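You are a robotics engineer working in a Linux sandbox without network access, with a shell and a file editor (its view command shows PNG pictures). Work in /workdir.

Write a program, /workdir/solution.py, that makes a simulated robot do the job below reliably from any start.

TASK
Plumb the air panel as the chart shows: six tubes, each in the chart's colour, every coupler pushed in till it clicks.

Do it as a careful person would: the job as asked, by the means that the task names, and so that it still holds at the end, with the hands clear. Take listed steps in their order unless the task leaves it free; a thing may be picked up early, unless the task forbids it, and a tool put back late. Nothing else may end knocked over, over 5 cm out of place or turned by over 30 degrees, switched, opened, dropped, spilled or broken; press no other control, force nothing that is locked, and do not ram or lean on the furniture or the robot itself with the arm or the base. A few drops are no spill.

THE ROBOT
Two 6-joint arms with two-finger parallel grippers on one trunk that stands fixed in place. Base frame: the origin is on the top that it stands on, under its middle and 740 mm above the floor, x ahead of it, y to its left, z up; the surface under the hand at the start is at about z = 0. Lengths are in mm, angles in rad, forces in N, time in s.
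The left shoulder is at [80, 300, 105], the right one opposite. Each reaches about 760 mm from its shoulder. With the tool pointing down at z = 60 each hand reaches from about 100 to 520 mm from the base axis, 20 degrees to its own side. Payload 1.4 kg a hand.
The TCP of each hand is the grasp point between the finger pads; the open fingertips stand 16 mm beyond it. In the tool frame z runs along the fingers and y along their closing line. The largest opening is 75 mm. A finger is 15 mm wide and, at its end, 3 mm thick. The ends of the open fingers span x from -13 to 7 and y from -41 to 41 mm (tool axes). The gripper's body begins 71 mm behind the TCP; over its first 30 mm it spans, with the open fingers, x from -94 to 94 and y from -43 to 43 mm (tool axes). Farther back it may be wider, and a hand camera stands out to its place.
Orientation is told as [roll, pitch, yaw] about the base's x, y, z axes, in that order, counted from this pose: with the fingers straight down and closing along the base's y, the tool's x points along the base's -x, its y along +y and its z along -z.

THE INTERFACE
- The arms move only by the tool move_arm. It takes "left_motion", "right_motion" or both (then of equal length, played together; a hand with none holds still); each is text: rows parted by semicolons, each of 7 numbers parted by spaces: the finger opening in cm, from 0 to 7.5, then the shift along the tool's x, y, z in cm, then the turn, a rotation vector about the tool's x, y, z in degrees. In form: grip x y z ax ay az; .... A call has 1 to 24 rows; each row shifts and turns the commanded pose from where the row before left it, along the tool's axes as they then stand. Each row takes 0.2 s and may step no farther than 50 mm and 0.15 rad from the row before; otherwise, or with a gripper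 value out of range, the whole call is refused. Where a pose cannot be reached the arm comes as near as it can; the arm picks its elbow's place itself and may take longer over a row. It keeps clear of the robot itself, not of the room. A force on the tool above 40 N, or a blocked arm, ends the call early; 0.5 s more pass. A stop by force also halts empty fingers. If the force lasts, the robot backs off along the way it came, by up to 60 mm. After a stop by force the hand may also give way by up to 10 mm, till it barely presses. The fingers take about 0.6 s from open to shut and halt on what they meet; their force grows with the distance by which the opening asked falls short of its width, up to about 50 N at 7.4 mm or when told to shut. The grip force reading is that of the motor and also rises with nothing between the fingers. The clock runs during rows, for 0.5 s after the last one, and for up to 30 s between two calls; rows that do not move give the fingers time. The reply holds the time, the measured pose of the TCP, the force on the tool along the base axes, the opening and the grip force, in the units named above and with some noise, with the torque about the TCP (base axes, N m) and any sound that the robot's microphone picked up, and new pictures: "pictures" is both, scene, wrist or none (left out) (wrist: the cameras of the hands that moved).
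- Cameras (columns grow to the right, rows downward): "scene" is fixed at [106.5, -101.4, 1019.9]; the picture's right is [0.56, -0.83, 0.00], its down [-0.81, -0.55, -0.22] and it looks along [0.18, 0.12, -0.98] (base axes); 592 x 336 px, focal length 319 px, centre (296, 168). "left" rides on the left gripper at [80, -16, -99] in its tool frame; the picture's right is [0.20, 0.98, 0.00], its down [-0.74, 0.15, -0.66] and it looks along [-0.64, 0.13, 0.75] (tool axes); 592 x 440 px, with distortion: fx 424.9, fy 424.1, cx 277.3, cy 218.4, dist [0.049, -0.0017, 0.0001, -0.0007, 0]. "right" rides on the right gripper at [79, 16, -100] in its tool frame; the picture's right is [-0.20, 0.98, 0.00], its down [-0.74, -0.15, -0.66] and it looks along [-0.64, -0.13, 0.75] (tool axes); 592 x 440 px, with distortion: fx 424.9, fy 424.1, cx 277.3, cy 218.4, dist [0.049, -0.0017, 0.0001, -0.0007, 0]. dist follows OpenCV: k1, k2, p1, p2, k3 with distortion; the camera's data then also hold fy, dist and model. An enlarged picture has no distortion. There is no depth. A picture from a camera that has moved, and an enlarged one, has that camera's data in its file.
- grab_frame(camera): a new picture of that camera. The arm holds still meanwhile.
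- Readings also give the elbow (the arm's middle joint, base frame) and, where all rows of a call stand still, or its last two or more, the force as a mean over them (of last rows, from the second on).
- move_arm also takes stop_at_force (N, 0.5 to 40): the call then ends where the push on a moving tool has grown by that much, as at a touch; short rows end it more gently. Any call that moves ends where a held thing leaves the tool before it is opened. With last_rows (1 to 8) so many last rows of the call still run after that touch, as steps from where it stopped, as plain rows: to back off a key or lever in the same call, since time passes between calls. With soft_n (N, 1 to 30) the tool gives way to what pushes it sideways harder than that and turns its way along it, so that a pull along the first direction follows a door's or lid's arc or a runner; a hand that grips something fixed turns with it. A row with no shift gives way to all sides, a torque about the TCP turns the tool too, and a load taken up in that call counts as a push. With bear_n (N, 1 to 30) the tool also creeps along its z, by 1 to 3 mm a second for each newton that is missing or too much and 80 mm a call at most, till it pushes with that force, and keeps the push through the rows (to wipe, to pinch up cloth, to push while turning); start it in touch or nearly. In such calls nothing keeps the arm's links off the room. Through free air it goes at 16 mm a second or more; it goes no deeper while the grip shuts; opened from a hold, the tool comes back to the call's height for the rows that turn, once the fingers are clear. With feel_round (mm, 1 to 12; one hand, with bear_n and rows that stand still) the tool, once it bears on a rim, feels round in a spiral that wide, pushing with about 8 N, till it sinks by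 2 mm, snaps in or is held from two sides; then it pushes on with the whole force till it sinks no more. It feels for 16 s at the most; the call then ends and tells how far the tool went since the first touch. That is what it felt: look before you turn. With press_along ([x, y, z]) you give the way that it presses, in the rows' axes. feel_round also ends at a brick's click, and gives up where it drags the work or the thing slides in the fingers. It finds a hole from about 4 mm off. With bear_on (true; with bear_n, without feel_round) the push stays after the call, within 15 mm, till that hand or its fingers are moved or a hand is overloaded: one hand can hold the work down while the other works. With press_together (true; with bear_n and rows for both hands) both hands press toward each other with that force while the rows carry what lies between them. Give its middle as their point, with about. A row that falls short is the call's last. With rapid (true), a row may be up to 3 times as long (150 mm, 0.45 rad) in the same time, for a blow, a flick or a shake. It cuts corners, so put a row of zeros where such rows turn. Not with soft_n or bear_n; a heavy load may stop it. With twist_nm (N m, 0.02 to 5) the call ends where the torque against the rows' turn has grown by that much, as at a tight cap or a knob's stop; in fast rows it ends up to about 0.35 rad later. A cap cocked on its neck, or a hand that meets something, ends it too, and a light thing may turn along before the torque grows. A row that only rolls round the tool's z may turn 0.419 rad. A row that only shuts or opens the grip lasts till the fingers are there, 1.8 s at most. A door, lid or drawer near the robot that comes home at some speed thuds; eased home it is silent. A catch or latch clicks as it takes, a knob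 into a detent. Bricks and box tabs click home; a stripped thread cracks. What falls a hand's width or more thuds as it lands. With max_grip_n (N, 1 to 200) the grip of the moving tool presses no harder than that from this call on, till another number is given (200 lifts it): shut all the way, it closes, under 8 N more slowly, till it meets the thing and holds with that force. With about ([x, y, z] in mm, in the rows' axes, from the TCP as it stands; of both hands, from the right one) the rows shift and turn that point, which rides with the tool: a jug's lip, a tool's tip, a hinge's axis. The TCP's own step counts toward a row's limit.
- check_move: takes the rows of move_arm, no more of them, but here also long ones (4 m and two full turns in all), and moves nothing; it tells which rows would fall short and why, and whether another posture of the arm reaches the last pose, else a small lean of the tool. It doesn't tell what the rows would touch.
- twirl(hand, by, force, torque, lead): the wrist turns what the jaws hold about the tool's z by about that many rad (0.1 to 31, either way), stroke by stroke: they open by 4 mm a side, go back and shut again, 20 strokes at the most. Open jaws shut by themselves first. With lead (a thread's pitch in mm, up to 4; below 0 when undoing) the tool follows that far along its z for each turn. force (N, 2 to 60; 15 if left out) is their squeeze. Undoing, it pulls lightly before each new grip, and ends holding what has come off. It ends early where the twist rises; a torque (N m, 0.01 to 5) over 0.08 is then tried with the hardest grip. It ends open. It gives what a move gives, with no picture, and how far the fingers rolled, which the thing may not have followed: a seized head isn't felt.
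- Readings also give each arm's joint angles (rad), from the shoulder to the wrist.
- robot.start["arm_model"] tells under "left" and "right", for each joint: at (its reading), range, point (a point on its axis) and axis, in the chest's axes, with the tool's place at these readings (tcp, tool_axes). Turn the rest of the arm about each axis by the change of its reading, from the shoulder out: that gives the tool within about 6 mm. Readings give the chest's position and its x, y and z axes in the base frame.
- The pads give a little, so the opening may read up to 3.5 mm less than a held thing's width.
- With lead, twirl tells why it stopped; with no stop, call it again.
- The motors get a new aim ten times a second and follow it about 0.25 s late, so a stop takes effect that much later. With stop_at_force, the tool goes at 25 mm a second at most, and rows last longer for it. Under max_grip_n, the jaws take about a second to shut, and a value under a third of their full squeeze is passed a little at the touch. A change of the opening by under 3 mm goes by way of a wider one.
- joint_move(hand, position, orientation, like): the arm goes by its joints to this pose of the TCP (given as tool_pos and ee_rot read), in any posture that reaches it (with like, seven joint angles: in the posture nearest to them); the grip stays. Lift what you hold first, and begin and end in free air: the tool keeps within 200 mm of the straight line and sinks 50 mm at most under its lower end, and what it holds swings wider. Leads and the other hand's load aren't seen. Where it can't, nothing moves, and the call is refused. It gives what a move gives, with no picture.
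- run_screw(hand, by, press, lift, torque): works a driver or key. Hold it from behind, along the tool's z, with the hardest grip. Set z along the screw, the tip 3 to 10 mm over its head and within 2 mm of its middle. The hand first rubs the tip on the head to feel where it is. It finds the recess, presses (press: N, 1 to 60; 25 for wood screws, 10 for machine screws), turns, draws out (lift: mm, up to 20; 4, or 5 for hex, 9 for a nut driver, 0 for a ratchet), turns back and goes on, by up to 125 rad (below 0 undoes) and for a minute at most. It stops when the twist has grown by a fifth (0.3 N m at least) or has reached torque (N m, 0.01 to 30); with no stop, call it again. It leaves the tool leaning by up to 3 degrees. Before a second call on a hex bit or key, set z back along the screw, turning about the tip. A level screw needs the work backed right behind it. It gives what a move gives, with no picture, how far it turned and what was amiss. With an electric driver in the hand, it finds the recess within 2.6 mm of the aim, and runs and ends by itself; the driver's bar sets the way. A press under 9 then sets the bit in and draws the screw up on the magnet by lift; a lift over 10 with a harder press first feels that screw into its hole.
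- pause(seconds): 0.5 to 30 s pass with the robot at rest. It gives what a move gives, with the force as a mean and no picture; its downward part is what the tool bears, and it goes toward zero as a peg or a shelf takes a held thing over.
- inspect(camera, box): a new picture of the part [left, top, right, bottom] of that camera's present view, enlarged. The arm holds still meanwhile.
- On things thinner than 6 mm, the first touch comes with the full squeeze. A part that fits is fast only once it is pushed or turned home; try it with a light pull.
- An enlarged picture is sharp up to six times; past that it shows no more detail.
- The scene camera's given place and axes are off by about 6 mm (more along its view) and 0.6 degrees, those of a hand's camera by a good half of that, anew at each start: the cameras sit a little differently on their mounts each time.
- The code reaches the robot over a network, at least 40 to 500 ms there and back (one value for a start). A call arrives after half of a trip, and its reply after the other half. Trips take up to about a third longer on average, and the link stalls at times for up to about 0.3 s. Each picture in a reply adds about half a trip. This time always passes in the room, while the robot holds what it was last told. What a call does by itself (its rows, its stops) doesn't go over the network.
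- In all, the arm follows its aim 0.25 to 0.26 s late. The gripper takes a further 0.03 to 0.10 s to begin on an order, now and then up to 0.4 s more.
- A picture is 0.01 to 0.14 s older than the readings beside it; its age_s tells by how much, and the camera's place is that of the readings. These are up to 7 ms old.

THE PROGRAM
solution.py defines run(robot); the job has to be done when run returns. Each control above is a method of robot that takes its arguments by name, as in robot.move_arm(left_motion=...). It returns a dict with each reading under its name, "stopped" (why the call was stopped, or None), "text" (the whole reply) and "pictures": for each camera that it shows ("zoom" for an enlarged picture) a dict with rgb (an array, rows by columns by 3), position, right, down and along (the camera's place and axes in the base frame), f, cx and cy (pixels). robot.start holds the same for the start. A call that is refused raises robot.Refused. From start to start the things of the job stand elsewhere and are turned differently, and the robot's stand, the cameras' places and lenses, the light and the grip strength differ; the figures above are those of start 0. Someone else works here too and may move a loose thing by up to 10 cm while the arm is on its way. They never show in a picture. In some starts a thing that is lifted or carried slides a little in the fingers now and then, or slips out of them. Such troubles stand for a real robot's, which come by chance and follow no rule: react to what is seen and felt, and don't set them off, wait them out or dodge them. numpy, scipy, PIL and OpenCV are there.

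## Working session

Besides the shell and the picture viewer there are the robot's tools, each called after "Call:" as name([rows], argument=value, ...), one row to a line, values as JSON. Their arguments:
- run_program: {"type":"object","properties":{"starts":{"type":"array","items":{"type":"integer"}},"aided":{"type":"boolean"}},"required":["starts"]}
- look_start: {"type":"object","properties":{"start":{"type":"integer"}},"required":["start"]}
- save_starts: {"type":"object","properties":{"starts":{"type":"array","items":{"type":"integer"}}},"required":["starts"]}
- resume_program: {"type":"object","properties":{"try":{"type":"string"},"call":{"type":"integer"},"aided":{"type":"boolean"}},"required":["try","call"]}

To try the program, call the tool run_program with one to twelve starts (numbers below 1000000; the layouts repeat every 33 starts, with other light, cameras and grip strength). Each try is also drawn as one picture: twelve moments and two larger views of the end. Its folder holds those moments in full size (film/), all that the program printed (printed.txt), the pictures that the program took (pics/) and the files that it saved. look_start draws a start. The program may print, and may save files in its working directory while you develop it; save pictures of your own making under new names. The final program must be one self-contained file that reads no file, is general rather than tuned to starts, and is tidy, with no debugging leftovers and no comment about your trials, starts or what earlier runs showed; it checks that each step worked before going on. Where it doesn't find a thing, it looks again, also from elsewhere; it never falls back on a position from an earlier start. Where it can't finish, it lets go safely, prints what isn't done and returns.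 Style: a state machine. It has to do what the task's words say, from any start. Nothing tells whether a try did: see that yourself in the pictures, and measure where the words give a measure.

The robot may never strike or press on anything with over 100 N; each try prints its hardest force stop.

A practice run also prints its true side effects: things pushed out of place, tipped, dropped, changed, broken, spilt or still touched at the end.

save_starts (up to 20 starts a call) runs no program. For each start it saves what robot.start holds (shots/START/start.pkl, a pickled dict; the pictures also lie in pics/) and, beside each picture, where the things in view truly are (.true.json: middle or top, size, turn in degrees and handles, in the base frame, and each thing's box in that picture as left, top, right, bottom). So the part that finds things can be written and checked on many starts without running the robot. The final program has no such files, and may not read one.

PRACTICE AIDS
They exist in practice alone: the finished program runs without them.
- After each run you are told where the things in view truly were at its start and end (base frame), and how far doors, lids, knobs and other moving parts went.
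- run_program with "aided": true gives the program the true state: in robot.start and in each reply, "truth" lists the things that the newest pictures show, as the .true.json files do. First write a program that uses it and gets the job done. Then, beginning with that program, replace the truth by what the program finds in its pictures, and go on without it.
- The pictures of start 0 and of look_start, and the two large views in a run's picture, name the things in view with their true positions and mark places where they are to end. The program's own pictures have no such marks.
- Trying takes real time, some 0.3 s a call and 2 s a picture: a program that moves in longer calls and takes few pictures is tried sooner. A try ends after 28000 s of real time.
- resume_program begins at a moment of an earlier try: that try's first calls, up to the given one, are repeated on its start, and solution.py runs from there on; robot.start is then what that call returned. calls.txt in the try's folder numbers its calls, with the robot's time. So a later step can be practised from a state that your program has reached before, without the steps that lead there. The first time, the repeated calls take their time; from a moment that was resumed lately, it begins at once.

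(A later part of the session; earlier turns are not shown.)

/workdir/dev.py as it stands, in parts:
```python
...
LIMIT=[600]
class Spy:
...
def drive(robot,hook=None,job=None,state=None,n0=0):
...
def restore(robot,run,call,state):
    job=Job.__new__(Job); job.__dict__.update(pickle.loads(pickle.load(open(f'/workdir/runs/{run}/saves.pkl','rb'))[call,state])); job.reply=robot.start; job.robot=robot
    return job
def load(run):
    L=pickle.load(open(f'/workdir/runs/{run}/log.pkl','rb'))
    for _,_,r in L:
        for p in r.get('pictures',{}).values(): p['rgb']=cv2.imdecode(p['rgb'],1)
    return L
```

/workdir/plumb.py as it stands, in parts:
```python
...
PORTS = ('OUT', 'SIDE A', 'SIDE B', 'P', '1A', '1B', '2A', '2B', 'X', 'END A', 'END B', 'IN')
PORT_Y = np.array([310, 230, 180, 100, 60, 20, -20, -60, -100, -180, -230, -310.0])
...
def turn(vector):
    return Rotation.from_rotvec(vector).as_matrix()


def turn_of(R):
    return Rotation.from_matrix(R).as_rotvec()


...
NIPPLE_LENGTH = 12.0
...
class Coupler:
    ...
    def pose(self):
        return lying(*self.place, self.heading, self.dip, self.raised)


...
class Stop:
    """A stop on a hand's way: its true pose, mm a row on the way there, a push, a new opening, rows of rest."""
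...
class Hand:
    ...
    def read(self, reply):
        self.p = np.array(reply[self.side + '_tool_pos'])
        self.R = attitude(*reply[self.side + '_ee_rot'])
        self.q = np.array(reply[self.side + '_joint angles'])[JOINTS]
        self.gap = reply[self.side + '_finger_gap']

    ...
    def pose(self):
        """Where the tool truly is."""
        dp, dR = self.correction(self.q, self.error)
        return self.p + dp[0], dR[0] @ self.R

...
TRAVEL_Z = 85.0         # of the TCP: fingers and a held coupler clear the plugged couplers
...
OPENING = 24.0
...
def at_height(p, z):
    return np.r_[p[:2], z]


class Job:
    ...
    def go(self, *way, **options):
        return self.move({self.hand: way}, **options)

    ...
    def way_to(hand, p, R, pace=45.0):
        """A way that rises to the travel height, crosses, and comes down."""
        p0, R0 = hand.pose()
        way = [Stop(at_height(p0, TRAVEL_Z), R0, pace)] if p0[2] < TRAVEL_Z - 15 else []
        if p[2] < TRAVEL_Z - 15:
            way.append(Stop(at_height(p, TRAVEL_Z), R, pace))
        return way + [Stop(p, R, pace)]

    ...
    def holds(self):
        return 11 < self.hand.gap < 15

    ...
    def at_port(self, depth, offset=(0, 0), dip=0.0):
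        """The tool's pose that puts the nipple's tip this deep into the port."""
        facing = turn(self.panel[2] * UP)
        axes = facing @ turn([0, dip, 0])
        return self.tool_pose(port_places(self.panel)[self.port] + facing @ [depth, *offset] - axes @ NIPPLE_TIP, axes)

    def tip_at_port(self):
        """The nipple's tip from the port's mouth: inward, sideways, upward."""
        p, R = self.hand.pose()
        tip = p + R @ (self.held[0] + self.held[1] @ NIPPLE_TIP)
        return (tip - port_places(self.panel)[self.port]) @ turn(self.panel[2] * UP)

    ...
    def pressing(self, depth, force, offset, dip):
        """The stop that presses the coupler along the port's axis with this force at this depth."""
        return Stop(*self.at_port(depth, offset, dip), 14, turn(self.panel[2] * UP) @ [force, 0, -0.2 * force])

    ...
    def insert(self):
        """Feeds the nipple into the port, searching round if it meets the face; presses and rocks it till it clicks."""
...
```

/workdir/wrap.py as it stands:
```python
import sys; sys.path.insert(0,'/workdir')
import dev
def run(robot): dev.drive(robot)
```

Call:
run_program(starts=[132,136,137,139,141,146,149,150,154,159,161,162], aided=true)

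```text
start 132: the program ran to its end; ended at 321 s after 153 calls; force stops 0; side effects: none; picture: runs/025_start132/film.png
truly, at the start (base frame, mm): black air tube middle [247.0, 371.0, 4.0]; black coupler middle [356.0, 369.0, 7.0], turned -108.0 degrees; black coupler middle [337.0, 308.0, 7.0], turned -108.0 degrees; blue air tube middle [179.0, 155.0, 6.0]; blue coupler middle [285.0, 186.0, 7.0], turned -90.0 degrees; blue coupler middle [281.0, 122.0, 8.0], turned -90.0 degrees; yellow air tube middle [272.0, 102.0, 4.0]; yellow coupler middle [380.0, 117.0, 7.0], turned -100.0 degrees; yellow coupler middle [370.0, 54.0, 7.0], turned -99.0 degrees; blue air tube middle [226.0, -80.0, 4.0]; blue coupler middle [328.0, -41.0, 7.0], turned -86.0 degrees; blue coupler middle [333.0, -104.0, 7.0], turned -86.0 degrees; yellow air tube middle [271.0, -228.0, 7.0]; yellow coupler middle [368.0, -184.0, 7.0], turned -83.0 degrees; yellow coupler middle [376.0, -248.0, 7.0], turned -83.0 degrees; black air tube middle [201.0, -239.0, 4.0]
truly, at the end (base frame, mm): black air tube middle [344.0, 195.0, 27.0]; black coupler middle [435.0, 300.0, 40.0], turned -90.0 degrees; black coupler middle [435.0, 90.0, 40.0], turned -90.0 degrees; blue air tube middle [338.0, 135.0, 24.0]; blue coupler middle [435.0, 220.0, 40.0], turned -90.0 degrees; blue coupler middle [435.0, 50.0, 40.0], turned -90.0 degrees; yellow air tube middle [338.0, 90.0, 21.0]; yellow coupler middle [435.0, 170.0, 40.0], turned -90.0 degrees; yellow coupler middle [435.0, 10.0, 40.0], turned -90.0 degrees; blue air tube middle [338.0, -109.0, 21.0]; blue coupler middle [435.0, -30.0, 40.0], turned -90.0 degrees; blue coupler middle [435.0, -190.0, 40.0], turned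 -90.0 degrees; yellow air tube middle [340.0, -155.0, 23.0]; yellow coupler middle [435.0, -70.0, 40.0], turned -90.0 degrees; yellow coupler middle [435.0, -240.0, 40.0], turned -90.0 degrees; black air tube middle [344.0, -215.0, 27.0]
RESULT plugged 12 tries [1.  1.  1.  1.  1.1 1.  1.  1.  1.  1.  1.  1. ] calls 153 t 320.9 cpu 27

start 136: the program ran to its end; ended at 290 s after 149 calls; force stops 0; side effects: none; picture: runs/025_start136/film.png
truly, at the start (base frame, mm): black air tube middle [285.0, 282.0, 4.0]; black coupler middle [379.0, 335.0, 7.0], turned -77.0 degrees; black coupler middle [395.0, 273.0, 7.0], turned -76.0 degrees; blue air tube middle [237.0, 194.0, 4.0]; blue coupler middle [345.0, 220.0, 7.0], turned -92.0 degrees; blue coupler middle [338.0, 157.0, 7.0], turned -95.0 degrees; yellow air tube middle [227.0, -11.0, 4.0]; yellow coupler middle [334.0, 11.0, 7.0], turned -62.0 degrees; blue air tube middle [295.0, 23.0, 11.0]; blue coupler middle [394.0, 67.0, 7.0], turned -86.0 degrees; blue coupler middle [399.0, 3.0, 7.0], turned -86.0 degrees; yellow air tube middle [288.0, -232.0, 4.0]; yellow coupler middle [379.0, -172.0, 7.0], turned -73.0 degrees; yellow coupler middle [397.0, -233.0, 7.0], turned -73.0 degrees; black air tube middle [213.0, -304.0, 4.0]; black coupler middle [328.0, -291.0, 7.0], turned -94.0 degrees
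truly, at the end (base frame, mm): black air tube middle [344.0, 195.0, 27.0]; black coupler middle [435.0, 300.0, 40.0], turned -90.0 degrees; black coupler middle [435.0, 90.0, 40.0], turned -90.0 degrees; blue air tube middle [338.0, 135.0, 24.0]; blue coupler middle [435.0, 220.0, 40.0], turned -90.0 degrees; blue coupler middle [435.0, 50.0, 40.0], turned -90.0 degrees; yellow air tube middle [338.0, 90.0, 21.0]; yellow coupler middle [435.0, 170.0, 40.0], turned -90.0 degrees; yellow coupler middle [435.0, 10.0, 40.0], turned -90.0 degrees; blue air tube middle [337.0, -112.0, 27.0]; blue coupler middle [435.0, -30.0, 40.0], turned -90.0 degrees; blue coupler middle [435.0, -190.0, 40.0], turned -90.0 degrees; yellow air tube middle [339.0, -155.0, 22.0]; yellow coupler middle [435.0, -70.0, 40.0], turned -90.0 degrees; yellow coupler middle [435.0, -240.0, 40.0], turned -90.0 degrees; black air tube middle [343.0, -214.0, 29.0]
RESULT plugged 12 tries [1. 1. 1. 1. 1. 1. 1. 1. 1. 1. 1. 1.] calls 149 t 289.6 cpu 30

start 137: the program ran to its end; ended at 284 s after 161 calls; force stops 0; side effects: none; picture: runs/025_start137/film.png
truly, at the start (base frame, mm): black air tube middle [275.0, 324.0, 4.0]; black coupler middle [371.0, 377.0, 7.0], turned -78.0 degrees; black coupler middle [384.0, 315.0, 7.0], turned -78.0 degrees; blue air tube middle [178.0, 112.0, 5.0]; blue coupler middle [286.0, 132.0, 7.0], turned -97.0 degrees; blue coupler middle [276.0, 68.0, 8.0], turned -96.0 degrees; yellow air tube middle [288.0, 68.0, 4.0]; yellow coupler middle [387.0, 115.0, 7.0], turned -82.0 degrees; yellow coupler middle [396.0, 51.0, 7.0], turned -82.0 degrees; blue air tube middle [289.0, -88.0, 4.0]; blue coupler middle [396.0, -65.0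, 7.0], turned -95.0 degrees; blue coupler middle [391.0, -128.0, 7.0], turned -95.0 degrees; yellow air tube middle [215.0, -236.0, 4.0]; yellow coupler middle [278.0, -148.0, 7.0], turned -53.0 degrees; yellow coupler middle [317.0, -199.0, 7.0], turned -53.0 degrees; black air tube middle [287.0, -395.0, 4.0]
truly, at the end (base frame, mm): black air tube middle [344.0, 195.0, 27.0]; black coupler middle [435.0, 300.0, 40.0], turned -90.0 degrees; black coupler middle [435.0, 90.0, 40.0], turned -90.0 degrees; blue air tube middle [338.0, 135.0, 24.0]; blue coupler middle [435.0, 220.0, 40.0], turned -90.0 degrees; blue coupler middle [435.0, 50.0, 40.0], turned -90.0 degrees; yellow air tube middle [338.0, 90.0, 21.0]; yellow coupler middle [435.0, 170.0, 40.0], turned -90.0 degrees; yellow coupler middle [435.0, 10.0, 40.0], turned -90.0 degrees; blue air tube middle [338.0, -110.0, 21.0]; blue coupler middle [435.0, -30.0, 40.0], turned -90.0 degrees; blue coupler middle [435.0, -190.0, 40.0], turned -90.0 degrees; yellow air tube middle [339.0, -155.0, 24.0]; yellow coupler middle [435.0, -70.0, 40.0], turned -90.0 degrees; yellow coupler middle [435.0, -240.0, 40.0], turned -90.0 degrees; black air tube middle [344.0, -215.0, 27.0]
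RESULT plugged 12 tries [1.  1.1 1.  1.  1.  1.  1.  1.  1.  1.  1.  1. ] calls 161 t 284.2 cpu 29

start 139: the program ran to its end; ended at 268 s after 155 calls; force stops 0; side effects: none; picture: runs/025_start139/film.png
truly, at the start (base frame, mm): black air tube middle [264.0, 231.0, 7.0]; black coupler middle [331.0, 306.0, 7.0], turned -66.0 degrees; black coupler middle [379.0, 258.0, 8.0], turned -64.0 degrees; blue air tube middle [292.0, 197.0, 4.0]; blue coupler middle [404.0, 185.0, 7.0], turned -114.0 degrees; blue coupler middle [372.0, 127.0, 7.0], turned -108.0 degrees; yellow air tube middle [275.0, -91.0, 6.0]; yellow coupler middle [374.0, -58.0, 7.0], turned -90.0 degrees; yellow coupler middle [384.0, -121.0, 7.0], turned -92.0 degrees; blue air tube middle [270.0, -125.0, 4.0]; blue coupler middle [376.0, -90.0, 7.0], turned -89.0 degrees; blue coupler middle [373.0, -154.0, 7.0], turned -89.0 degrees; yellow air tube middle [259.0, -230.0, 4.0]; yellow coupler middle [368.0, -234.0, 7.0], turned -109.0 degrees; yellow coupler middle [347.0, -295.0, 7.0], turned -109.0 degrees; black air tube middle [256.0, -347.0, 4.0]
truly, at the end (base frame, mm): black air tube middle [343.0, 145.0, 27.0]; black coupler middle [433.0, 250.0, 40.0], turned -90.0 degrees; black coupler middle [435.0, 40.0, 40.0], turned -90.0 degrees; blue air tube middle [338.0, 85.0, 23.0]; blue coupler middle [435.0, 170.0, 40.0], turned -90.0 degrees; blue coupler middle [435.0, 0.0, 40.0], turned -90.0 degrees; yellow air tube middle [338.0, 40.0, 22.0]; yellow coupler middle [435.0, 120.0, 40.0], turned -90.0 degrees; yellow coupler middle [435.0, -40.0, 40.0], turned -90.0 degrees; blue air tube middle [338.0, -159.0, 21.0]; blue coupler middle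 [435.0, -80.0, 40.0], turned -90.0 degrees; blue coupler middle [435.0, -240.0, 40.0], turned -91.0 degrees; yellow air tube middle [339.0, -205.0, 23.0]; yellow coupler middle [435.0, -120.0, 40.0], turned -90.0 degrees; yellow coupler middle [435.0, -290.0, 40.0], turned -90.0 degrees; black air tube middle [344.0, -264.0, 26.0]
RESULT plugged 12 tries [1. 1. 1. 1. 1. 1. 1. 1. 1. 1. 1. 1.] calls 155 t 267.8 cpu 25

start 141: the program ran to its end; ended at 292 s after 164 calls; force stops 0; side effects: none; picture: runs/025_start141/film.png
truly, at the start (base frame, mm): black air tube middle [238.0, 340.0, 4.0]; black coupler middle [346.0, 356.0, 7.0], turned -99.0 degrees; black coupler middle [336.0, 292.0, 7.0], turned -99.0 degrees; blue air tube middle [234.0, 194.0, 4.0]; blue coupler middle [329.0, 247.0, 7.0], turned -78.0 degrees; blue coupler middle [343.0, 185.0, 7.0], turned -78.0 degrees; yellow air tube middle [253.0, 86.0, 4.0]; yellow coupler middle [360.0, 110.0, 7.0], turned -94.0 degrees; yellow coupler middle [355.0, 46.0, 7.0], turned -94.0 degrees; blue air tube middle [297.0, -12.0, 4.0]; blue coupler middle [404.0, 11.0, 7.0], turned -95.0 degrees; blue coupler middle [398.0, -53.0, 7.0], turned -95.0 degrees; yellow air tube middle [174.0, -49.0, 5.0]; yellow coupler middle [277.0, -14.0, 8.0], turned -89.0 degrees; yellow coupler middle [281.0, -78.0, 7.0], turned -89.0 degrees; black air tube middle [290.0, -287.0, 4.0]
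truly, at the end (base frame, mm): black air tube middle [344.0, 244.0, 27.0]; black coupler middle [435.0, 350.0, 40.0], turned -90.0 degrees; black coupler middle [435.0, 140.0, 40.0], turned -90.0 degrees; blue air tube middle [339.0, 184.0, 21.0]; blue coupler middle [435.0, 270.0, 40.0], turned -90.0 degrees; blue coupler middle [435.0, 100.0, 40.0], turned -90.0 degrees; yellow air tube middle [337.0, 140.0, 23.0]; yellow coupler middle [435.0, 220.0, 40.0], turned -90.0 degrees; yellow coupler middle [435.0, 60.0, 40.0], turned -90.0 degrees; blue air tube middle [340.0, -76.0, 22.0]; blue coupler middle [434.0, 20.0, 40.0], turned -89.0 degrees; blue coupler middle [435.0, -140.0, 40.0], turned -90.0 degrees; yellow air tube middle [340.0, -95.0, 24.0]; yellow coupler middle [435.0, -20.0, 40.0], turned -90.0 degrees; yellow coupler middle [435.0, -190.0, 40.0], turned -91.0 degrees; black air tube middle [344.0, -165.0, 25.0]
RESULT plugged 12 tries [1. 1. 1. 1. 1. 1. 1. 1. 1. 1. 2. 1.] calls 164 t 291.5 cpu 28

start 146: the program ran to its end; ended at 260 s after 147 calls; force stops 0; side effects: none; picture: runs/025_start146/film.png
truly, at the start (base frame, mm): black air tube middle [244.0, 358.0, 4.0]; black coupler middle [352.0, 344.0, 7.0], turned -115.0 degrees; black coupler middle [326.0, 285.0, 7.0], turned -115.0 degrees; blue air tube middle [192.0, 143.0, 4.0]; blue coupler middle [292.0, 186.0, 7.0], turned -84.0 degrees; blue coupler middle [299.0, 123.0, 7.0], turned -84.0 degrees; yellow air tube middle [302.0, 82.0, 4.0]; yellow coupler middle [402.0, 133.0, 7.0], turned -87.0 degrees; yellow coupler middle [406.0, 69.0, 7.0], turned -87.0 degrees; blue air tube middle [261.0, -66.0, 4.0]; blue coupler middle [366.0,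 -36.0, 7.0], turned -91.0 degrees; blue coupler middle [365.0, -100.0, 7.0], turned -91.0 degrees; yellow air tube middle [238.0, -253.0, 4.0]; yellow coupler middle [311.0, -173.0, 7.0], turned -59.0 degrees; yellow coupler middle [344.0, -228.0, 7.0], turned -59.0 degrees; black air tube middle [294.0, -256.0, 11.0]
truly, at the end (base frame, mm): black air tube middle [344.0, 195.0, 26.0]; black coupler middle [435.0, 300.0, 40.0], turned -90.0 degrees; black coupler middle [435.0, 90.0, 40.0], turned -90.0 degrees; blue air tube middle [338.0, 135.0, 22.0]; blue coupler middle [435.0, 220.0, 40.0], turned -90.0 degrees; blue coupler middle [434.0, 50.0, 39.0], turned -90.0 degrees; yellow air tube middle [338.0, 83.0, 21.0]; yellow coupler middle [435.0, 170.0, 40.0], turned -90.0 degrees; yellow coupler middle [435.0, 10.0, 40.0], turned -90.0 degrees; blue air tube middle [338.0, -110.0, 21.0]; blue coupler middle [435.0, -30.0, 40.0], turned -90.0 degrees; blue coupler middle [435.0, -190.0, 40.0], turned -90.0 degrees; yellow air tube middle [338.0, -155.0, 24.0]; yellow coupler middle [435.0, -70.0, 40.0], turned -90.0 degrees; yellow coupler middle [435.0, -240.0, 40.0], turned -90.0 degrees; black air tube middle [344.0, -214.0, 30.0]
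RESULT plugged 12 tries [1. 1. 1. 1. 1. 1. 1. 1. 1. 1. 1. 1.] calls 147 t 260.2 cpu 24

start 149: the program ran to its end; ended at 330 s after 161 calls; force stops 0; side effects: none; picture: runs/025_start149/film.png
truly, at the start (base frame, mm): black air tube middle [275.0, 234.0, 4.0]; black coupler middle [346.0, 316.0, 7.0], turned -57.0 degrees; black coupler middle [381.0, 263.0, 7.0], turned -59.0 degrees; blue air tube middle [224.0, 144.0, 6.0]; blue coupler middle [313.0, 195.0, 7.0], turned -80.0 degrees; blue coupler middle [337.0, 144.0, 7.0], turned -77.0 degrees; yellow air tube middle [298.0, 69.0, 4.0]; yellow coupler middle [405.0, 91.0, 7.0], turned -95.0 degrees; yellow coupler middle [399.0, 28.0, 7.0], turned -95.0 degrees; blue air tube middle [282.0, -102.0, 4.0]; blue coupler middle [387.0, -71.0, 7.0], turned -90.0 degrees; blue coupler middle [387.0, -135.0, 7.0], turned -90.0 degrees; yellow air tube middle [220.0, -129.0, 6.0]; yellow coupler middle [322.0, -89.0, 7.0], turned -86.0 degrees; yellow coupler middle [326.0, -153.0, 7.0], turned -87.0 degrees; black air tube middle [293.0, -288.0, 4.0]
truly, at the end (base frame, mm): black air tube middle [344.0, 194.0, 28.0]; black coupler middle [435.0, 300.0, 40.0], turned -90.0 degrees; black coupler middle [435.0, 90.0, 40.0], turned -90.0 degrees; blue air tube middle [339.0, 135.0, 21.0]; blue coupler middle [435.0, 220.0, 40.0], turned -90.0 degrees; blue coupler middle [434.0, 50.0, 40.0], turned -90.0 degrees; yellow air tube middle [337.0, 90.0, 23.0]; yellow coupler middle [435.0, 170.0, 40.0], turned -90.0 degrees; yellow coupler middle [435.0, 10.0, 40.0], turned -90.0 degrees; blue air tube middle [342.0, -130.0, 22.0]; blue coupler middle [435.0, -30.0, 40.0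], turned -89.0 degrees; blue coupler middle [435.0, -190.0, 40.0], turned -89.0 degrees; yellow air tube middle [340.0, -147.0, 23.0]; yellow coupler middle [435.0, -70.0, 40.0], turned -90.0 degrees; yellow coupler middle [435.0, -240.0, 40.0], turned -91.0 degrees; black air tube middle [343.0, -214.0, 27.0]
RESULT plugged 12 tries [1. 1. 1. 1. 1. 1. 1. 1. 1. 1. 1. 1.] calls 161 t 330.0 cpu 22

start 150: the program ran to its end; ended at 293 s after 153 calls; force stops 0; side effects: none; picture: runs/025_start150/film.png
truly, at the start (base frame, mm): black air tube middle [185.0, 249.0, 5.0]; black coupler middle [258.0, 331.0, 7.0], turned -59.0 degrees; black coupler middle [290.0, 275.0, 8.0], turned -58.0 degrees; blue air tube middle [237.0, 226.0, 6.0]; blue coupler middle [346.0, 218.0, 7.0], turned -111.0 degrees; blue coupler middle [322.0, 159.0, 7.0], turned -111.0 degrees; yellow air tube middle [282.0, 20.0, 4.0]; yellow coupler middle [370.0, 85.0, 7.0], turned -71.0 degrees; yellow coupler middle [391.0, 25.0, 7.0], turned -71.0 degrees; blue air tube middle [283.0, -100.0, 4.0]; blue coupler middle [373.0, -38.0, 7.0], turned -72.0 degrees; blue coupler middle [392.0, -99.0, 7.0], turned -72.0 degrees; yellow air tube middle [215.0, -197.0, 4.0]; yellow coupler middle [310.0, -143.0, 7.0], turned -77.0 degrees; yellow coupler middle [324.0, -205.0, 7.0], turned -77.0 degrees; black air tube middle [190.0, -361.0, 4.0]
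truly, at the end (base frame, mm): black air tube middle [344.0, 195.0, 24.0]; black coupler middle [435.0, 300.0, 40.0], turned -90.0 degrees; black coupler middle [435.0, 90.0, 40.0], turned -90.0 degrees; blue air tube middle [338.0, 135.0, 25.0]; blue coupler middle [435.0, 220.0, 40.0], turned -90.0 degrees; blue coupler middle [435.0, 50.0, 40.0], turned -90.0 degrees; yellow air tube middle [338.0, 90.0, 21.0]; yellow coupler middle [435.0, 170.0, 40.0], turned -90.0 degrees; yellow coupler middle [435.0, 10.0, 40.0], turned -90.0 degrees; blue air tube middle [337.0, -110.0, 23.0]; blue coupler middle [435.0, -30.0, 40.0], turned -90.0 degrees; blue coupler middle [435.0, -190.0, 40.0], turned -90.0 degrees; yellow air tube middle [339.0, -154.0, 21.0]; yellow coupler middle [434.0, -70.0, 40.0], turned -90.0 degrees; yellow coupler middle [435.0, -240.0, 40.0], turned -90.0 degrees; black air tube middle [344.0, -214.0, 28.0]
RESULT plugged 12 tries [1.  1.  1.  1.1 1.  1.  1.  1.  1.  1.  1.  1. ] calls 153 t 292.7 cpu 26

start 154: the program ran to its end; ended at 258 s after 144 calls; force stops 0; side effects: none; picture: runs/025_start154/film.png
truly, at the start (base frame, mm): black air tube middle [233.0, 302.0, 4.0]; black coupler middle [342.0, 309.0, 7.0], turned -103.0 degrees; black coupler middle [327.0, 246.0, 7.0], turned -103.0 degrees; blue air tube middle [214.0, 102.0, 6.0]; blue coupler middle [274.0, 182.0, 7.0], turned -64.0 degrees; blue coupler middle [332.0, 128.0, 7.0], turned -63.0 degrees; yellow air tube middle [231.0, 74.0, 6.0]; yellow coupler middle [345.0, 51.0, 7.0], turned -112.0 degrees; yellow coupler middle [305.0, 11.0, 7.0], turned -107.0 degrees; blue air tube middle [267.0, -85.0, 4.0]; blue coupler middle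 [369.0, -46.0, 7.0], turned -86.0 degrees; blue coupler middle [373.0, -110.0, 7.0], turned -86.0 degrees; yellow air tube middle [150.0, -91.0, 5.0]; yellow coupler middle [258.0, -84.0, 8.0], turned -104.0 degrees; yellow coupler middle [245.0, -146.0, 7.0], turned -104.0 degrees; black air tube middle [276.0, -321.0, 4.0]
truly, at the end (base frame, mm): black air tube middle [344.0, 195.0, 27.0]; black coupler middle [435.0, 300.0, 40.0], turned -90.0 degrees; black coupler middle [435.0, 90.0, 40.0], turned -90.0 degrees; blue air tube middle [338.0, 135.0, 23.0]; blue coupler middle [433.0, 220.0, 40.0], turned -90.0 degrees; blue coupler middle [435.0, 50.0, 40.0], turned -90.0 degrees; yellow air tube middle [338.0, 90.0, 22.0]; yellow coupler middle [435.0, 170.0, 40.0], turned -90.0 degrees; yellow coupler middle [435.0, 10.0, 40.0], turned -90.0 degrees; blue air tube middle [338.0, -110.0, 21.0]; blue coupler middle [435.0, -30.0, 40.0], turned -90.0 degrees; blue coupler middle [435.0, -190.0, 40.0], turned -90.0 degrees; yellow air tube middle [339.0, -155.0, 24.0]; yellow coupler middle [435.0, -70.0, 40.0], turned -90.0 degrees; yellow coupler middle [435.0, -240.0, 40.0], turned -90.0 degrees; black air tube middle [344.0, -215.0, 27.0]
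RESULT plugged 12 tries [1. 1. 1. 1. 1. 1. 1. 1. 1. 1. 1. 1.] calls 144 t 257.5 cpu 23

start 159: the program ran to its end; ended at 277 s after 148 calls; force stops 0; side effects: none; picture: runs/025_start159/film.png
truly, at the start (base frame, mm): black air tube middle [243.0, 454.0, 4.0]; black coupler middle [351.0, 436.0, 7.0], turned -117.0 degrees; black coupler middle [322.0, 379.0, 7.0], turned -117.0 degrees; blue air tube middle [280.0, 235.0, 4.0]; blue coupler middle [378.0, 282.0, 7.0], turned -82.0 degrees; blue coupler middle [387.0, 218.0, 7.0], turned -82.0 degrees; yellow air tube middle [247.0, 108.0, 6.0]; yellow coupler middle [346.0, 163.0, 7.0], turned -73.0 degrees; yellow coupler middle [349.0, 105.0, 7.0], turned -73.0 degrees; blue air tube middle [253.0, 38.0, 6.0]; blue coupler middle [356.0, 63.0, 7.0], turned -95.0 degrees; blue coupler middle [359.0, 0.0, 7.0], turned -96.0 degrees; yellow air tube middle [209.0, -132.0, 4.0]; yellow coupler middle [302.0, -76.0, 7.0], turned -76.0 degrees; yellow coupler middle [318.0, -138.0, 7.0], turned -76.0 degrees; black air tube middle [255.0, -212.0, 4.0]
truly, at the end (base frame, mm): black air tube middle [344.0, 294.0, 26.0]; black coupler middle [435.0, 400.0, 40.0], turned -90.0 degrees; black coupler middle [435.0, 190.0, 40.0], turned -90.0 degrees; blue air tube middle [339.0, 235.0, 21.0]; blue coupler middle [435.0, 320.0, 40.0], turned -90.0 degrees; blue coupler middle [435.0, 150.0, 40.0], turned -90.0 degrees; yellow air tube middle [343.0, 167.0, 26.0]; yellow coupler middle [435.0, 270.0, 39.0], turned -89.0 degrees; yellow coupler middle [435.0, 110.0, 40.0], turned -90.0 degrees; blue air tube middle [347.0, 19.0, 22.0]; blue coupler middle [435.0, 70.0, 40.0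], turned -90.0 degrees; blue coupler middle [434.0, -90.0, 40.0], turned -91.0 degrees; yellow air tube middle [338.0, -55.0, 21.0]; yellow coupler middle [434.0, 30.0, 39.0], turned -90.0 degrees; yellow coupler middle [434.0, -140.0, 40.0], turned -90.0 degrees; black air tube middle [344.0, -114.0, 25.0]
RESULT plugged 12 tries [1.  1.  1.  1.  1.  1.  1.  1.  1.  1.1 1.  1. ] calls 148 t 277.3 cpu 25

start 161: the program ran to its end; ended at 337 s after 189 calls; force stops 0; side effects: none; picture: runs/025_start161/film.png
truly, at the start (base frame, mm): black air tube middle [188.0, 189.0, 5.0]; black coupler middle [277.0, 267.0, 8.0], turned -62.0 degrees; black coupler middle [297.0, 172.0, 7.0], turned -78.0 degrees; blue air tube middle [291.0, 252.0, 4.0]; blue coupler middle [398.0, 230.0, 7.0], turned -119.0 degrees; blue coupler middle [366.0, 174.0, 7.0], turned -117.0 degrees; yellow air tube middle [262.0, 112.0, 4.0]; yellow coupler middle [377.0, 109.0, 7.0], turned -119.0 degrees; yellow coupler middle [345.0, 54.0, 7.0], turned -119.0 degrees; blue air tube middle [266.0, -42.0, 4.0]; blue coupler middle [374.0, -24.0, 7.0], turned -97.0 degrees; blue coupler middle [366.0, -87.0, 7.0], turned -97.0 degrees; yellow air tube middle [221.0, -210.0, 4.0]; yellow coupler middle [326.0, -182.0, 7.0], turned -92.0 degrees; yellow coupler middle [324.0, -246.0, 7.0], turned -92.0 degrees; black air tube middle [282.0, -398.0, 4.0]
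truly, at the end (base frame, mm): black air tube middle [345.0, 194.0, 24.0]; black coupler middle [435.0, 300.0, 40.0], turned -90.0 degrees; black coupler middle [435.0, 90.0, 40.0], turned -90.0 degrees; blue air tube middle [338.0, 136.0, 24.0]; blue coupler middle [435.0, 220.0, 40.0], turned -90.0 degrees; blue coupler middle [435.0, 50.0, 40.0], turned -90.0 degrees; yellow air tube middle [339.0, 79.0, 21.0]; yellow coupler middle [435.0, 170.0, 40.0], turned -90.0 degrees; yellow coupler middle [435.0, 10.0, 40.0], turned -90.0 degrees; blue air tube middle [338.0, -110.0, 21.0]; blue coupler middle [435.0, -30.0, 40.0], turned -90.0 degrees; blue coupler middle [435.0, -190.0, 40.0], turned -90.0 degrees; yellow air tube middle [339.0, -155.0, 23.0]; yellow coupler middle [435.0, -70.0, 40.0], turned -90.0 degrees; yellow coupler middle [435.0, -240.0, 40.0], turned -90.0 degrees; black air tube middle [344.0, -214.0, 26.0]
RESULT plugged 12 tries [2.  1.  1.  1.1 1.  1.  1.  1.  1.  1.  1.  1. ] calls 189 t 337.2 cpu 28

start 162: the program ran to its end; ended at 416 s after 223 calls; force stops 0; side effects: none; picture: runs/025_start162/film.png
truly, at the start (base frame, mm): black air tube middle [190.0, 147.0, 5.0]; black coupler middle [299.0, 138.0, 7.0], turned -77.0 degrees; blue air tube middle [287.0, 205.0, 4.0]; blue coupler middle [396.0, 208.0, 7.0], turned -105.0 degrees; blue coupler middle [379.0, 146.0, 7.0], turned -105.0 degrees; yellow air tube middle [276.0, 24.0, 4.0]; yellow coupler middle [378.0, 64.0, 7.0], turned -85.0 degrees; yellow coupler middle [383.0, 1.0, 7.0], turned -85.0 degrees; blue air tube middle [257.0, -159.0, 4.0]; blue coupler middle [355.0, -111.0, 7.0], turned -81.0 degrees; blue coupler middle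 [365.0, -174.0, 7.0], turned -81.0 degrees; yellow air tube middle [271.0, -272.0, 4.0]; yellow coupler middle [370.0, -235.0, 7.0], turned -82.0 degrees; yellow coupler middle [379.0, -299.0, 7.0], turned -82.0 degrees; black air tube middle [196.0, -338.0, 4.0]; black coupler middle [303.0, -321.0, 7.0], turned -98.0 degrees
truly, at the end (base frame, mm): black air tube middle [344.0, 147.0, 23.0]; black coupler middle [434.0, 250.0, 40.0], turned -90.0 degrees; blue air tube middle [338.0, 81.0, 25.0]; blue coupler middle [435.0, 170.0, 40.0], turned -90.0 degrees; yellow air tube middle [351.0, 33.0, 34.0]; yellow coupler middle [434.0, 120.0, 40.0], turned -89.0 degrees; blue air tube middle [338.0, -159.0, 21.0]; blue coupler middle [435.0, -80.0, 40.0], turned -90.0 degrees; blue coupler middle [435.0, -240.0, 40.0], turned -91.0 degrees; yellow air tube middle [339.0, -200.0, 23.0]; yellow coupler middle [435.0, -120.0, 40.0], turned -90.0 degrees; yellow coupler middle [435.0, -290.0, 40.0], turned -90.0 degrees; black air tube middle [344.0, -264.0, 27.0]; black coupler middle [435.0, -160.0, 40.0], turned -90.0 degrees; black coupler middle [435.0, -370.0, 40.0], turned -91.0 degrees; cable tie carton middle [380.0, 520.0, 33.0], turned -94.0 degrees
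RESULT plugged 12 tries [3. 1. 1. 2. 1. 1. 1. 1. 1. 1. 1. 1.] calls 223 t 415.9 cpu 36
```

```bash
cd /workdir && cat > a_.py <<'E'
# for each plugging: last push numbers against the true x seen afterwards
import dev,numpy as np,re,glob,plumb
rows=[]
for f in sorted(glob.glob('runs/025_*')):
    run=f[5:]; L=dev.load(run); T=open(f+'/log.txt').read()
    seen={}
    for n,s,r in L:
        for t in r.get('truth') or []:
            c=t['centre']
            if t['name'].endswith('coupler') and c[0]>428 and c[2]>36 and r['pictures']: seen.setdefault(int(round(c[1]/10)*10),[]).append((n,c[0],c[2],t['yaw'],t['tilt']))
    top=max(seen); y0=top-310
    for m in re.finditer(r'grip (\(.*?\)) \[.*\] (\S+)\n(?:(?!   grip).*\n)*?   held \[(.*?)\] slid (\S+)\n(?:(?!   grip).*\n)*?   push (\(.*?\)) \[(.*?)\] (\[.*?\]) snap\n\[(\d+) t=\d+\] release \nplugged (.*)\n',T):
        y=y0+plumb.PORT_Y[plumb.PORTS.index(m[9])]; S=[x for x in seen.get(int(y),[]) if x[0]>int(m[8])]
        if S: rows.append((S[0][1],S[-1][1],run[9:],m[9],m[8],m[2],m[3],m[4],m[5],m[6],m[7],S[0]))
print(len(rows))
for r in rows:
    if min(r[:2])<435: print(*r)
E
python3 a_.py; python3 brief.py 025_start162 025_start161 025_start141 | sed 's/ stock .*//' | cut -c1-260
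```

```text
125
433.0 433.0 139 OUT 151 12.9 -6.3 -0.  16.2 0.0 (12, 14) 16.7  0.5  1.  [-12.2, 1.2, -6.4] (153, 433.0, 40.0, -90.0, 89)
434.0 434.0 141 2A 51 12.9 -6.5 -0.  15.7 -0.5 (12, 19, -0.14) 17.4 -4.3  1.4 [-17.1, 1.1, 11.1] (54, 434.0, 40.0, -90.0, 91)
434.0 434.0 146 1A 61 12.8 -6.5 -0.  17.2 -0.5 (12, 19, -0.14) 21.9  4.4  1.1 [-14.6, -2.7, 5.6] (64, 434.0, 39.0, -90.0, 92)
434.0 434.0 149 1A 99 12.8 -3.9  0.  16.4 0.0 (12, 14) 19.1  3.  -0.1 [-14.9, -2.2, -3.0] (102, 434.0, 40.0, -90.0, 91)
434.0 434.0 150 2B 87 12.8 -3.8 -0.  16.2 0.5 (12, 19, -0.14) 17.7 -1.7  1.9 [-16.3, 1.5, 5.3] (90, 434.0, 40.0, -90.0, 91)
434.0 433.0 154 SIDE A 98 13.0 -6.2 -0.  15.  -1.0 (12, 14) 17.9  1.2  0.4 [-13.8, 0.1, -8.0] (101, 434.0, 40.0, -90.0, 90)
434.0 434.0 159 END A 56 12.8 -5.3  0.  16.1 0.0 (12, 19, -0.14) 18.6 -2.3  0.7 [-16.8, -1.3, 1.9] (59, 434.0, 40.0, -91.0, 91)
434.0 434.0 159 2B 67 12.8 -6.1 -0.  17.1 0.0 (12, 19, -0.14) 20.7 -4.3  1.2 [-15.6, 3.0, 5.6] (70, 434.0, 39.0, -90.0, 92)
434.0 434.0 159 END B 80 13.0 -6.6  0.  17.  0.5 (12, 19, -0.14) 20.2 -2.2  1.  [-16.9, -0.5, -0.8] (84, 434.0, 40.0, -90.0, 92)
435.0 434.0 162 SIDE B 37 12.9 -7.3 -0.  15.6 0.5 (12, 14) 16.3  2.6  0.1 [-15.9, 0.4, -3.1] (40, 435.0, 40.0, -90.0, 90)
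434.0 434.0 162 P 207 14.8 -3.4  0.  14.1 0.0 (12, 19, -0.14) 12.8  4.2  3.6 [-23.0, 1.7, 1.8] (210, 434.0, 40.0, -91.0, 90)
434.0 434.0 162 OUT 219 12.9 -6.6 -0.  16.6 -0.5 (12, 14) 15.2  2.   0.9 [-16.5, -2.9, -2.2] (222, 434.0, 40.0, -90.0, 89)
===== 025_start162
[0 t=0] survey
[86 t=158] SIDE A H394,220/32 H394,224/34 G z-0.3 g12.9 s-12.0 P14:4,1,8 P14:15,2,1 snap OK
[100 t=184] P H333,133/12(0.53,0.38)dip4 H331,131/20(0.5,0.32)dip5~ H309,101/1(0.32,0.31)dip-5~
[106 t=191] scan
[129 t=239] OUT H331,133/9(0.71,0.32) G(14,7,14) z2.1 g19.2
[136 t=252] let_go
[137 t=255] scan
[140 t=262] OUT H328,137/7(0.72,0.31) G(14,7,14) z1.8 g12.8 s-1.0 P14:9,1,1 P19:10,2,2 P19, -0.14:14,2,3 P19, 0.12:7,2,0 P14:10,2,2 P19:11,2,3 P19, -0.14:14,2,4 P19, 0.12:7,2,2 P14:7,1,-2 P19:8,1,-1 P19, -0.14:7,2,-5 P19, 0.12:5,2,-3 P14:9,2,1 P19:10,3,2 P19, 
[186 t=348] lay_down
[188 t=350] let_go
[189 t=354] scan
[192 t=359] P H325,111/-33(0.67,0.04)dip-5 G z0.4 g14.8 s0.0 P14:3,6,-1 P14:7,3,3 P19:10,5,3 P19, -0.14:12,4,3 snap OK
[220 t=410] check_ports
[222 t=413] finish
[223 t=416] report
===== 025_start161
[0 t=0] survey
[104 t=184] P H314,145/29(0.74,0.09)
[107 t=187] scan
[123 t=218] IN H370,-332/-51(0.93,0.0) H371,-333/-57(0.95,0.0) G z-1.6 g13.0 s-0.5 P14:17,1,1 snap OK
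[134 t=240] OUT H319,167/8(0.76,0.38) G(21,0,21) z4.7 g12.7 s-3.0 P14:14,0,3 P19:16,1,3 P19, -0.14:20,1,5 P19, 0.12:12,0,2 P14:15,0,2 P19:16,0,2 P19, -0.14:20,0,4 P19, 0.12:12,0,0
[157 t=278] lay_down
[159 t=280] let_go
[160 t=283] scan
[186 t=331] check_ports
[188 t=334] finish
[189 t=337] report
===== 025_start141
[0 t=0] survey
[39 t=75] 2A H397,15/12 G(-7,7,0) z0.3 g12.9 s-0.5 P14:8,-4,-1 P19:10,-5,-1 P19, -0.14:17,-4,1 snap OK
[52 t=95] END B H287,-77/0(0.7,0.33)
[54 t=97] scan
[91 t=164] END B H285,-94/132(0.3,0.41) H285,-102/151(0.64,0.29)dip-5~ H290,-100/-54(0.62,0.31)(-0.47,-0.4) H288,-98/128(0.35,0.42)(-0.47,0.4)dip-5 H288,-100/135(0.48,0.28)(-0.47,0.4)dip-5~ H291,-97/-53(0.32,0.4)(-0.47,0.4)dip6~ G(-14,21,0) z2.1 g14.8 s3.5 P14
[161 t=286] check_ports
[163 t=289] finish
[164 t=292] report
```

```bash
cd /workdir && cat > solution.py <<'E'
import sys; sys.path.insert(0,'/workdir')
import dev,plumb,numpy as np
from plumb import *
def run(robot):
    job=dev.restore(robot,'025_start139',149,'insert') if False else None
    import pickle
    S=pickle.load(open('/workdir/runs/025_start139/saves.pkl','rb')); k=max(k for k in S if k[1]=='insert' and k[0]<151)
    job=dev.restore(robot,'025_start139',*k); job.robot=dev.Spy(robot)
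    for h in job.hands.values(): h.read(robot.start)
    job.hand=job.hands[job.hand.side]
    def show(name):
        r=robot.grab_frame(camera=job.hand.side)
        T=[t for t in r['truth'] if t['name']=='black coupler' and abs(t['centre'][1]-250)<10]
        print(name,job.tip_at_port().round(1),job.reply[job.hand.side+'_wrist_force'],job.hand.gap,[(t['centre'],t['yaw'],t['tilt']) for t in T],job.reply.get('heard'))
    job.insert(); show('snap')
    firm, light = (job.pressing(NIPPLE_LENGTH, force, *job.seat) for force in (19, 4))
    clear = Stop(at_height(light.p - [8, 0, 0], TRAVEL_Z + 10), light.R, 20)
    job.go(firm,Stop(wait=2),keep_aim=True); show('firm')
    job.go(light,Stop(wait=1),keep_aim=True); show('light')
    job.go(Stop(opening=OPENING,wait=1),keep_aim=True); show('open')
    job.go(clear,keep_aim=True); show('clear')
E
grep -n "approach OUT" -A12 runs/025_start139/log.txt
```

```text
170:[140 t=241] approach OUT
171-   hover [340.4 279.6] 69.2 0.93 0.0 (-0.47, 0) dip 0  
172-   hover [340.2 281.6] 72.7 0.93 0.0 (-0.47, 0) dip -1  
173-   T [329.0, 271.0, 7.0] 71.0 90
174-[145 t=245] grasp 
175-   grip (0, 0, 0) [-3.4  1.4  0.9] 12.9
176-[147 t=249] carry 
177-   held [-6.3 -0.  16.2] slid 0.0
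178-   T [389.0, 250.0, 42.0] 1.0 91
179-[148 t=253] insert 
180-   before [-5.9  0.3  0.4]
181-   push (12, 14) [16.7  0.5  1. ] [-12.2, 1.2, -6.4] snap
182-[151 t=257] release 
```

Call:
resume_program(try="025_start139", call=148, aided=true)

```text
start 139: the program ran to its end; ended at 262 s after 11 calls; force stops 0; side effects: none; picture: runs/026_start139/film.png
truly, at the start (base frame, mm): black air tube middle [264.0, 231.0, 7.0]; black coupler middle [331.0, 306.0, 7.0], turned -66.0 degrees; black coupler middle [379.0, 258.0, 8.0], turned -64.0 degrees; blue air tube middle [292.0, 197.0, 4.0]; blue coupler middle [404.0, 185.0, 7.0], turned -114.0 degrees; blue coupler middle [372.0, 127.0, 7.0], turned -108.0 degrees; yellow air tube middle [275.0, -91.0, 6.0]; yellow coupler middle [374.0, -58.0, 7.0], turned -90.0 degrees; yellow coupler middle [384.0, -121.0, 7.0], turned -92.0 degrees; blue air tube middle [270.0, -125.0, 4.0]; blue coupler middle [376.0, -90.0, 7.0], turned -89.0 degrees; blue coupler middle [373.0, -154.0, 7.0], turned -89.0 degrees; yellow air tube middle [259.0, -230.0, 4.0]; yellow coupler middle [368.0, -234.0, 7.0], turned -109.0 degrees; yellow coupler middle [347.0, -295.0, 7.0], turned -109.0 degrees; black air tube middle [256.0, -347.0, 4.0]
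truly, at the end (base frame, mm): black air tube middle [343.0, 145.0, 26.0]; black coupler middle [434.0, 250.0, 40.0], turned -90.0 degrees; black coupler middle [435.0, 40.0, 40.0], turned -90.0 degrees; blue air tube middle [338.0, 85.0, 23.0]; blue coupler middle [435.0, 170.0, 40.0], turned -90.0 degrees; blue coupler middle [435.0, 0.0, 40.0], turned -90.0 degrees; yellow air tube middle [338.0, 40.0, 22.0]; yellow coupler middle [435.0, 120.0, 40.0], turned -90.0 degrees; yellow coupler middle [435.0, -40.0, 40.0], turned -90.0 degrees; blue air tube middle [338.0, -159.0, 21.0]; blue coupler middle [435.0, -80.0, 40.0], turned -90.0 degrees; blue coupler middle [435.0, -240.0, 40.0], turned -91.0 degrees; yellow air tube middle [339.0, -205.0, 23.0]; yellow coupler middle [435.0, -120.0, 40.0], turned -90.0 degrees; yellow coupler middle [435.0, -290.0, 40.0], turned -90.0 degrees; black air tube middle [344.0, -264.0, 26.0]
   before [-6.6 -0.1 -1.4]
   push (12, 14) [16.8  1.   0.2] [-14.5, -0.3, -6.0] snap
snap [16.8  1.   0.2] [-14.5, -0.3, -6.0] 12.9 [([434.0, 250.0, 40.0], -90.0, 90)] snap
firm [18.1  0.5  0.6] [-21.3, -0.9, -4.2] 12.9 [([434.0, 250.0, 40.0], -90.0, 90)] None
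light [14.4  0.2 -1.3] [-1.4, 0.0, -1.2] 12.9 [([434.0, 250.0, 40.0], -90.0, 90)] None
open [14.7 -1.2 -0.4] [-2.5, -2.6, -0.2] 23.7 [([434.0, 250.0, 40.0], -90.0, 90)] None
clear [ 4.9 -0.  40.8] [0.5, -0.1, -0.3] 23.7 [([434.0, 250.0, 40.0], -90.0, 90)] None
```

```bash
cd /workdir && cp wrap.py solution.py; grep -l "LOST" runs/02*/log.txt; grep -h ">> call" runs/02*/log.txt | sed 's/.*call [0-9]* //' | cut -c1-70 | sed 's/[0-9.]\+/N/g' | sort | uniq -c | sort -rn | head -20; grep -h "slid" runs/02[2-5]*/log.txt | awk '{print int($NF/2)*2}' | sort -n | uniq -c | tr '\n' ';'; echo; for f in runs/02[2-5]*/log.txt; do awk -v f=$f '/slid/ {if ($NF<-5|| $NF>5) print f, $0}' $f; done
```

```text
     25 heard: pop
     15 right hand out of reach, approached as far as the arm can: row N (row 
      9 right hand would fall short: row N (row N: the arm would meet the robo
      8 right hand would fall short: row N, N (row N: the arm would meet the r
      3 stopped in row N (right hand): the force on the tool passed its limit 
      1 stopped in row N (right hand): the held thing left the tool; the comma
      1 right hand out of reach, approached as far as the arm can: row N (row
      1 left hand out of reach, approached as far as the arm can: row N (row N
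      1 -12;      2 -8;      4 -2;    545 0;     21 2;      1 4;
runs/022_start47/log.txt    held [-8.3  0.  16.6] slid -9.5
runs/024_start89/log.txt    held [-6.6  0.  16.5] slid -8.5
runs/025_start149/log.txt    held [-7.9 -0.  16.4] slid 5.5
runs/025_start162/log.txt    held [-6.8 -0.  15.2] slid -12.0
```

```bash
cd /workdir && grep -B12 -A14 "left the tool" runs/02*/log.txt | cut -c1-220 | sed 's/^runs\/\([^/]*\)\/log.txt./\1 /'; grep -c "heard: pop" runs/02*/log.txt | grep -v ":0"
```

```text
020_start42    grip (-14, 28, -14) [-0.1  2.1  2. ] 12.0
020_start42 [141 t=221] carry 
020_start42    held [-7.7 -0.  18.1] slid 3.0
020_start42    T [398.0, -193.0, 42.0] -2.0 91
020_start42 [142 t=224] insert 
020_start42    before [-8.1  0.5 -4. ]
020_start42    push (12, 14) [-3.3 -0.2 -9.9] [-22.3, 0.6, 1.2] 
020_start42    push (11, -2.5) [ -8.    1.  -12.1] [-0.8, 0.6, 0.5] 
020_start42    before [-7.8  1.  -1.2]
020_start42    push (12, 14) [ 6.8 -0.8 -1.4] [-17.4, -0.1, 4.6] snap
020_start42    push (11, -2.5) [ 2.4  0.4 -2.4] [2.2, 1.1, 0.7] 
020_start42    before [0.2 0.9 5.5]
020_start42    >> call 153 stopped in row 5 (right hand): the held thing left the tool; the commanded pose is now the measured one
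020_start42    push (12, 14) [ 0.9 -0.9  5.5] [1.6, 0.3, -0.1] 
020_start42 [153 t=240] let_go 
020_start42 [154 t=242] scan 
020_start42 stock lr428,42/-10(0.40,0.30) ar374,-236/11(0.95,0.00) ar388,-298/11(0.99,0.01)
020_start42 [157 t=247] choose 
020_start42 [157 t=247] approach X
020_start42    hover [ 373.9 -235.8] 12.2 0.92 0.0 (-0.47, 0)
020_start42    T [435.0, 140.0, 40.0] 0.0 89
020_start42 [159 t=250] grasp 
020_start42    grip (0, 0, 0) [-0.5 -0.5 -0.7] 12.7
020_start42 [162 t=254] carry 
020_start42    held [-7.7  0.  15.3] slid 0.0
020_start42    T [435.0, 140.0, 40.0] 0.0 89
020_start42 [163 t=257] insert 
runs/020_start47/log.txt:2
runs/020_start60/log.txt:2
runs/022_start37/log.txt:3
runs/022_start40/log.txt:12
runs/022_start51/log.txt:1
runs/022_start63/log.txt:3
runs/024_start73/log.txt:1
runs/024_start74/log.txt:1
```

```bash
cd /workdir && cat > stress.py <<'E'
import sys; sys.path.insert(0,'/workdir')
import dev,plumb,numpy as np
from plumb import Stop
dev.LIMIT[0]=1000
class Job(dev.Job):
    def carry(s):
        if not hasattr(s,'rng'): s.rng=np.random.default_rng(int(s.robot.start['pictures']['scene']['rgb'].sum()))
        if s.rng.random()<0.33:
            way=s.way_to(s.hand,*s.at_port(-33),32); u=s.rng.uniform(0.2,2.8); k=min(int(u),len(way)-1); f=u%1
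            p0,R0=(way[k-1].p,way[k-1].R) if k else s.hand.pose()
            s.go(*way[:k],Stop(p0+f*(way[k].p-p0),plumb.turn(f*plumb.turn_of(way[k].R@R0.T))@R0,32),Stop(opening=22,wait=2),Stop(opening=0,wait=1))
            print('   DROP',round(u,1),s.hand.pose()[0].round(),s.hand.gap)
            if not s.holds(): return s.let_go
        return super().carry()
dev.Job=Job
def run(robot): dev.drive(robot)
E
cp stress.py solution.py
```

```text
(no output)
```

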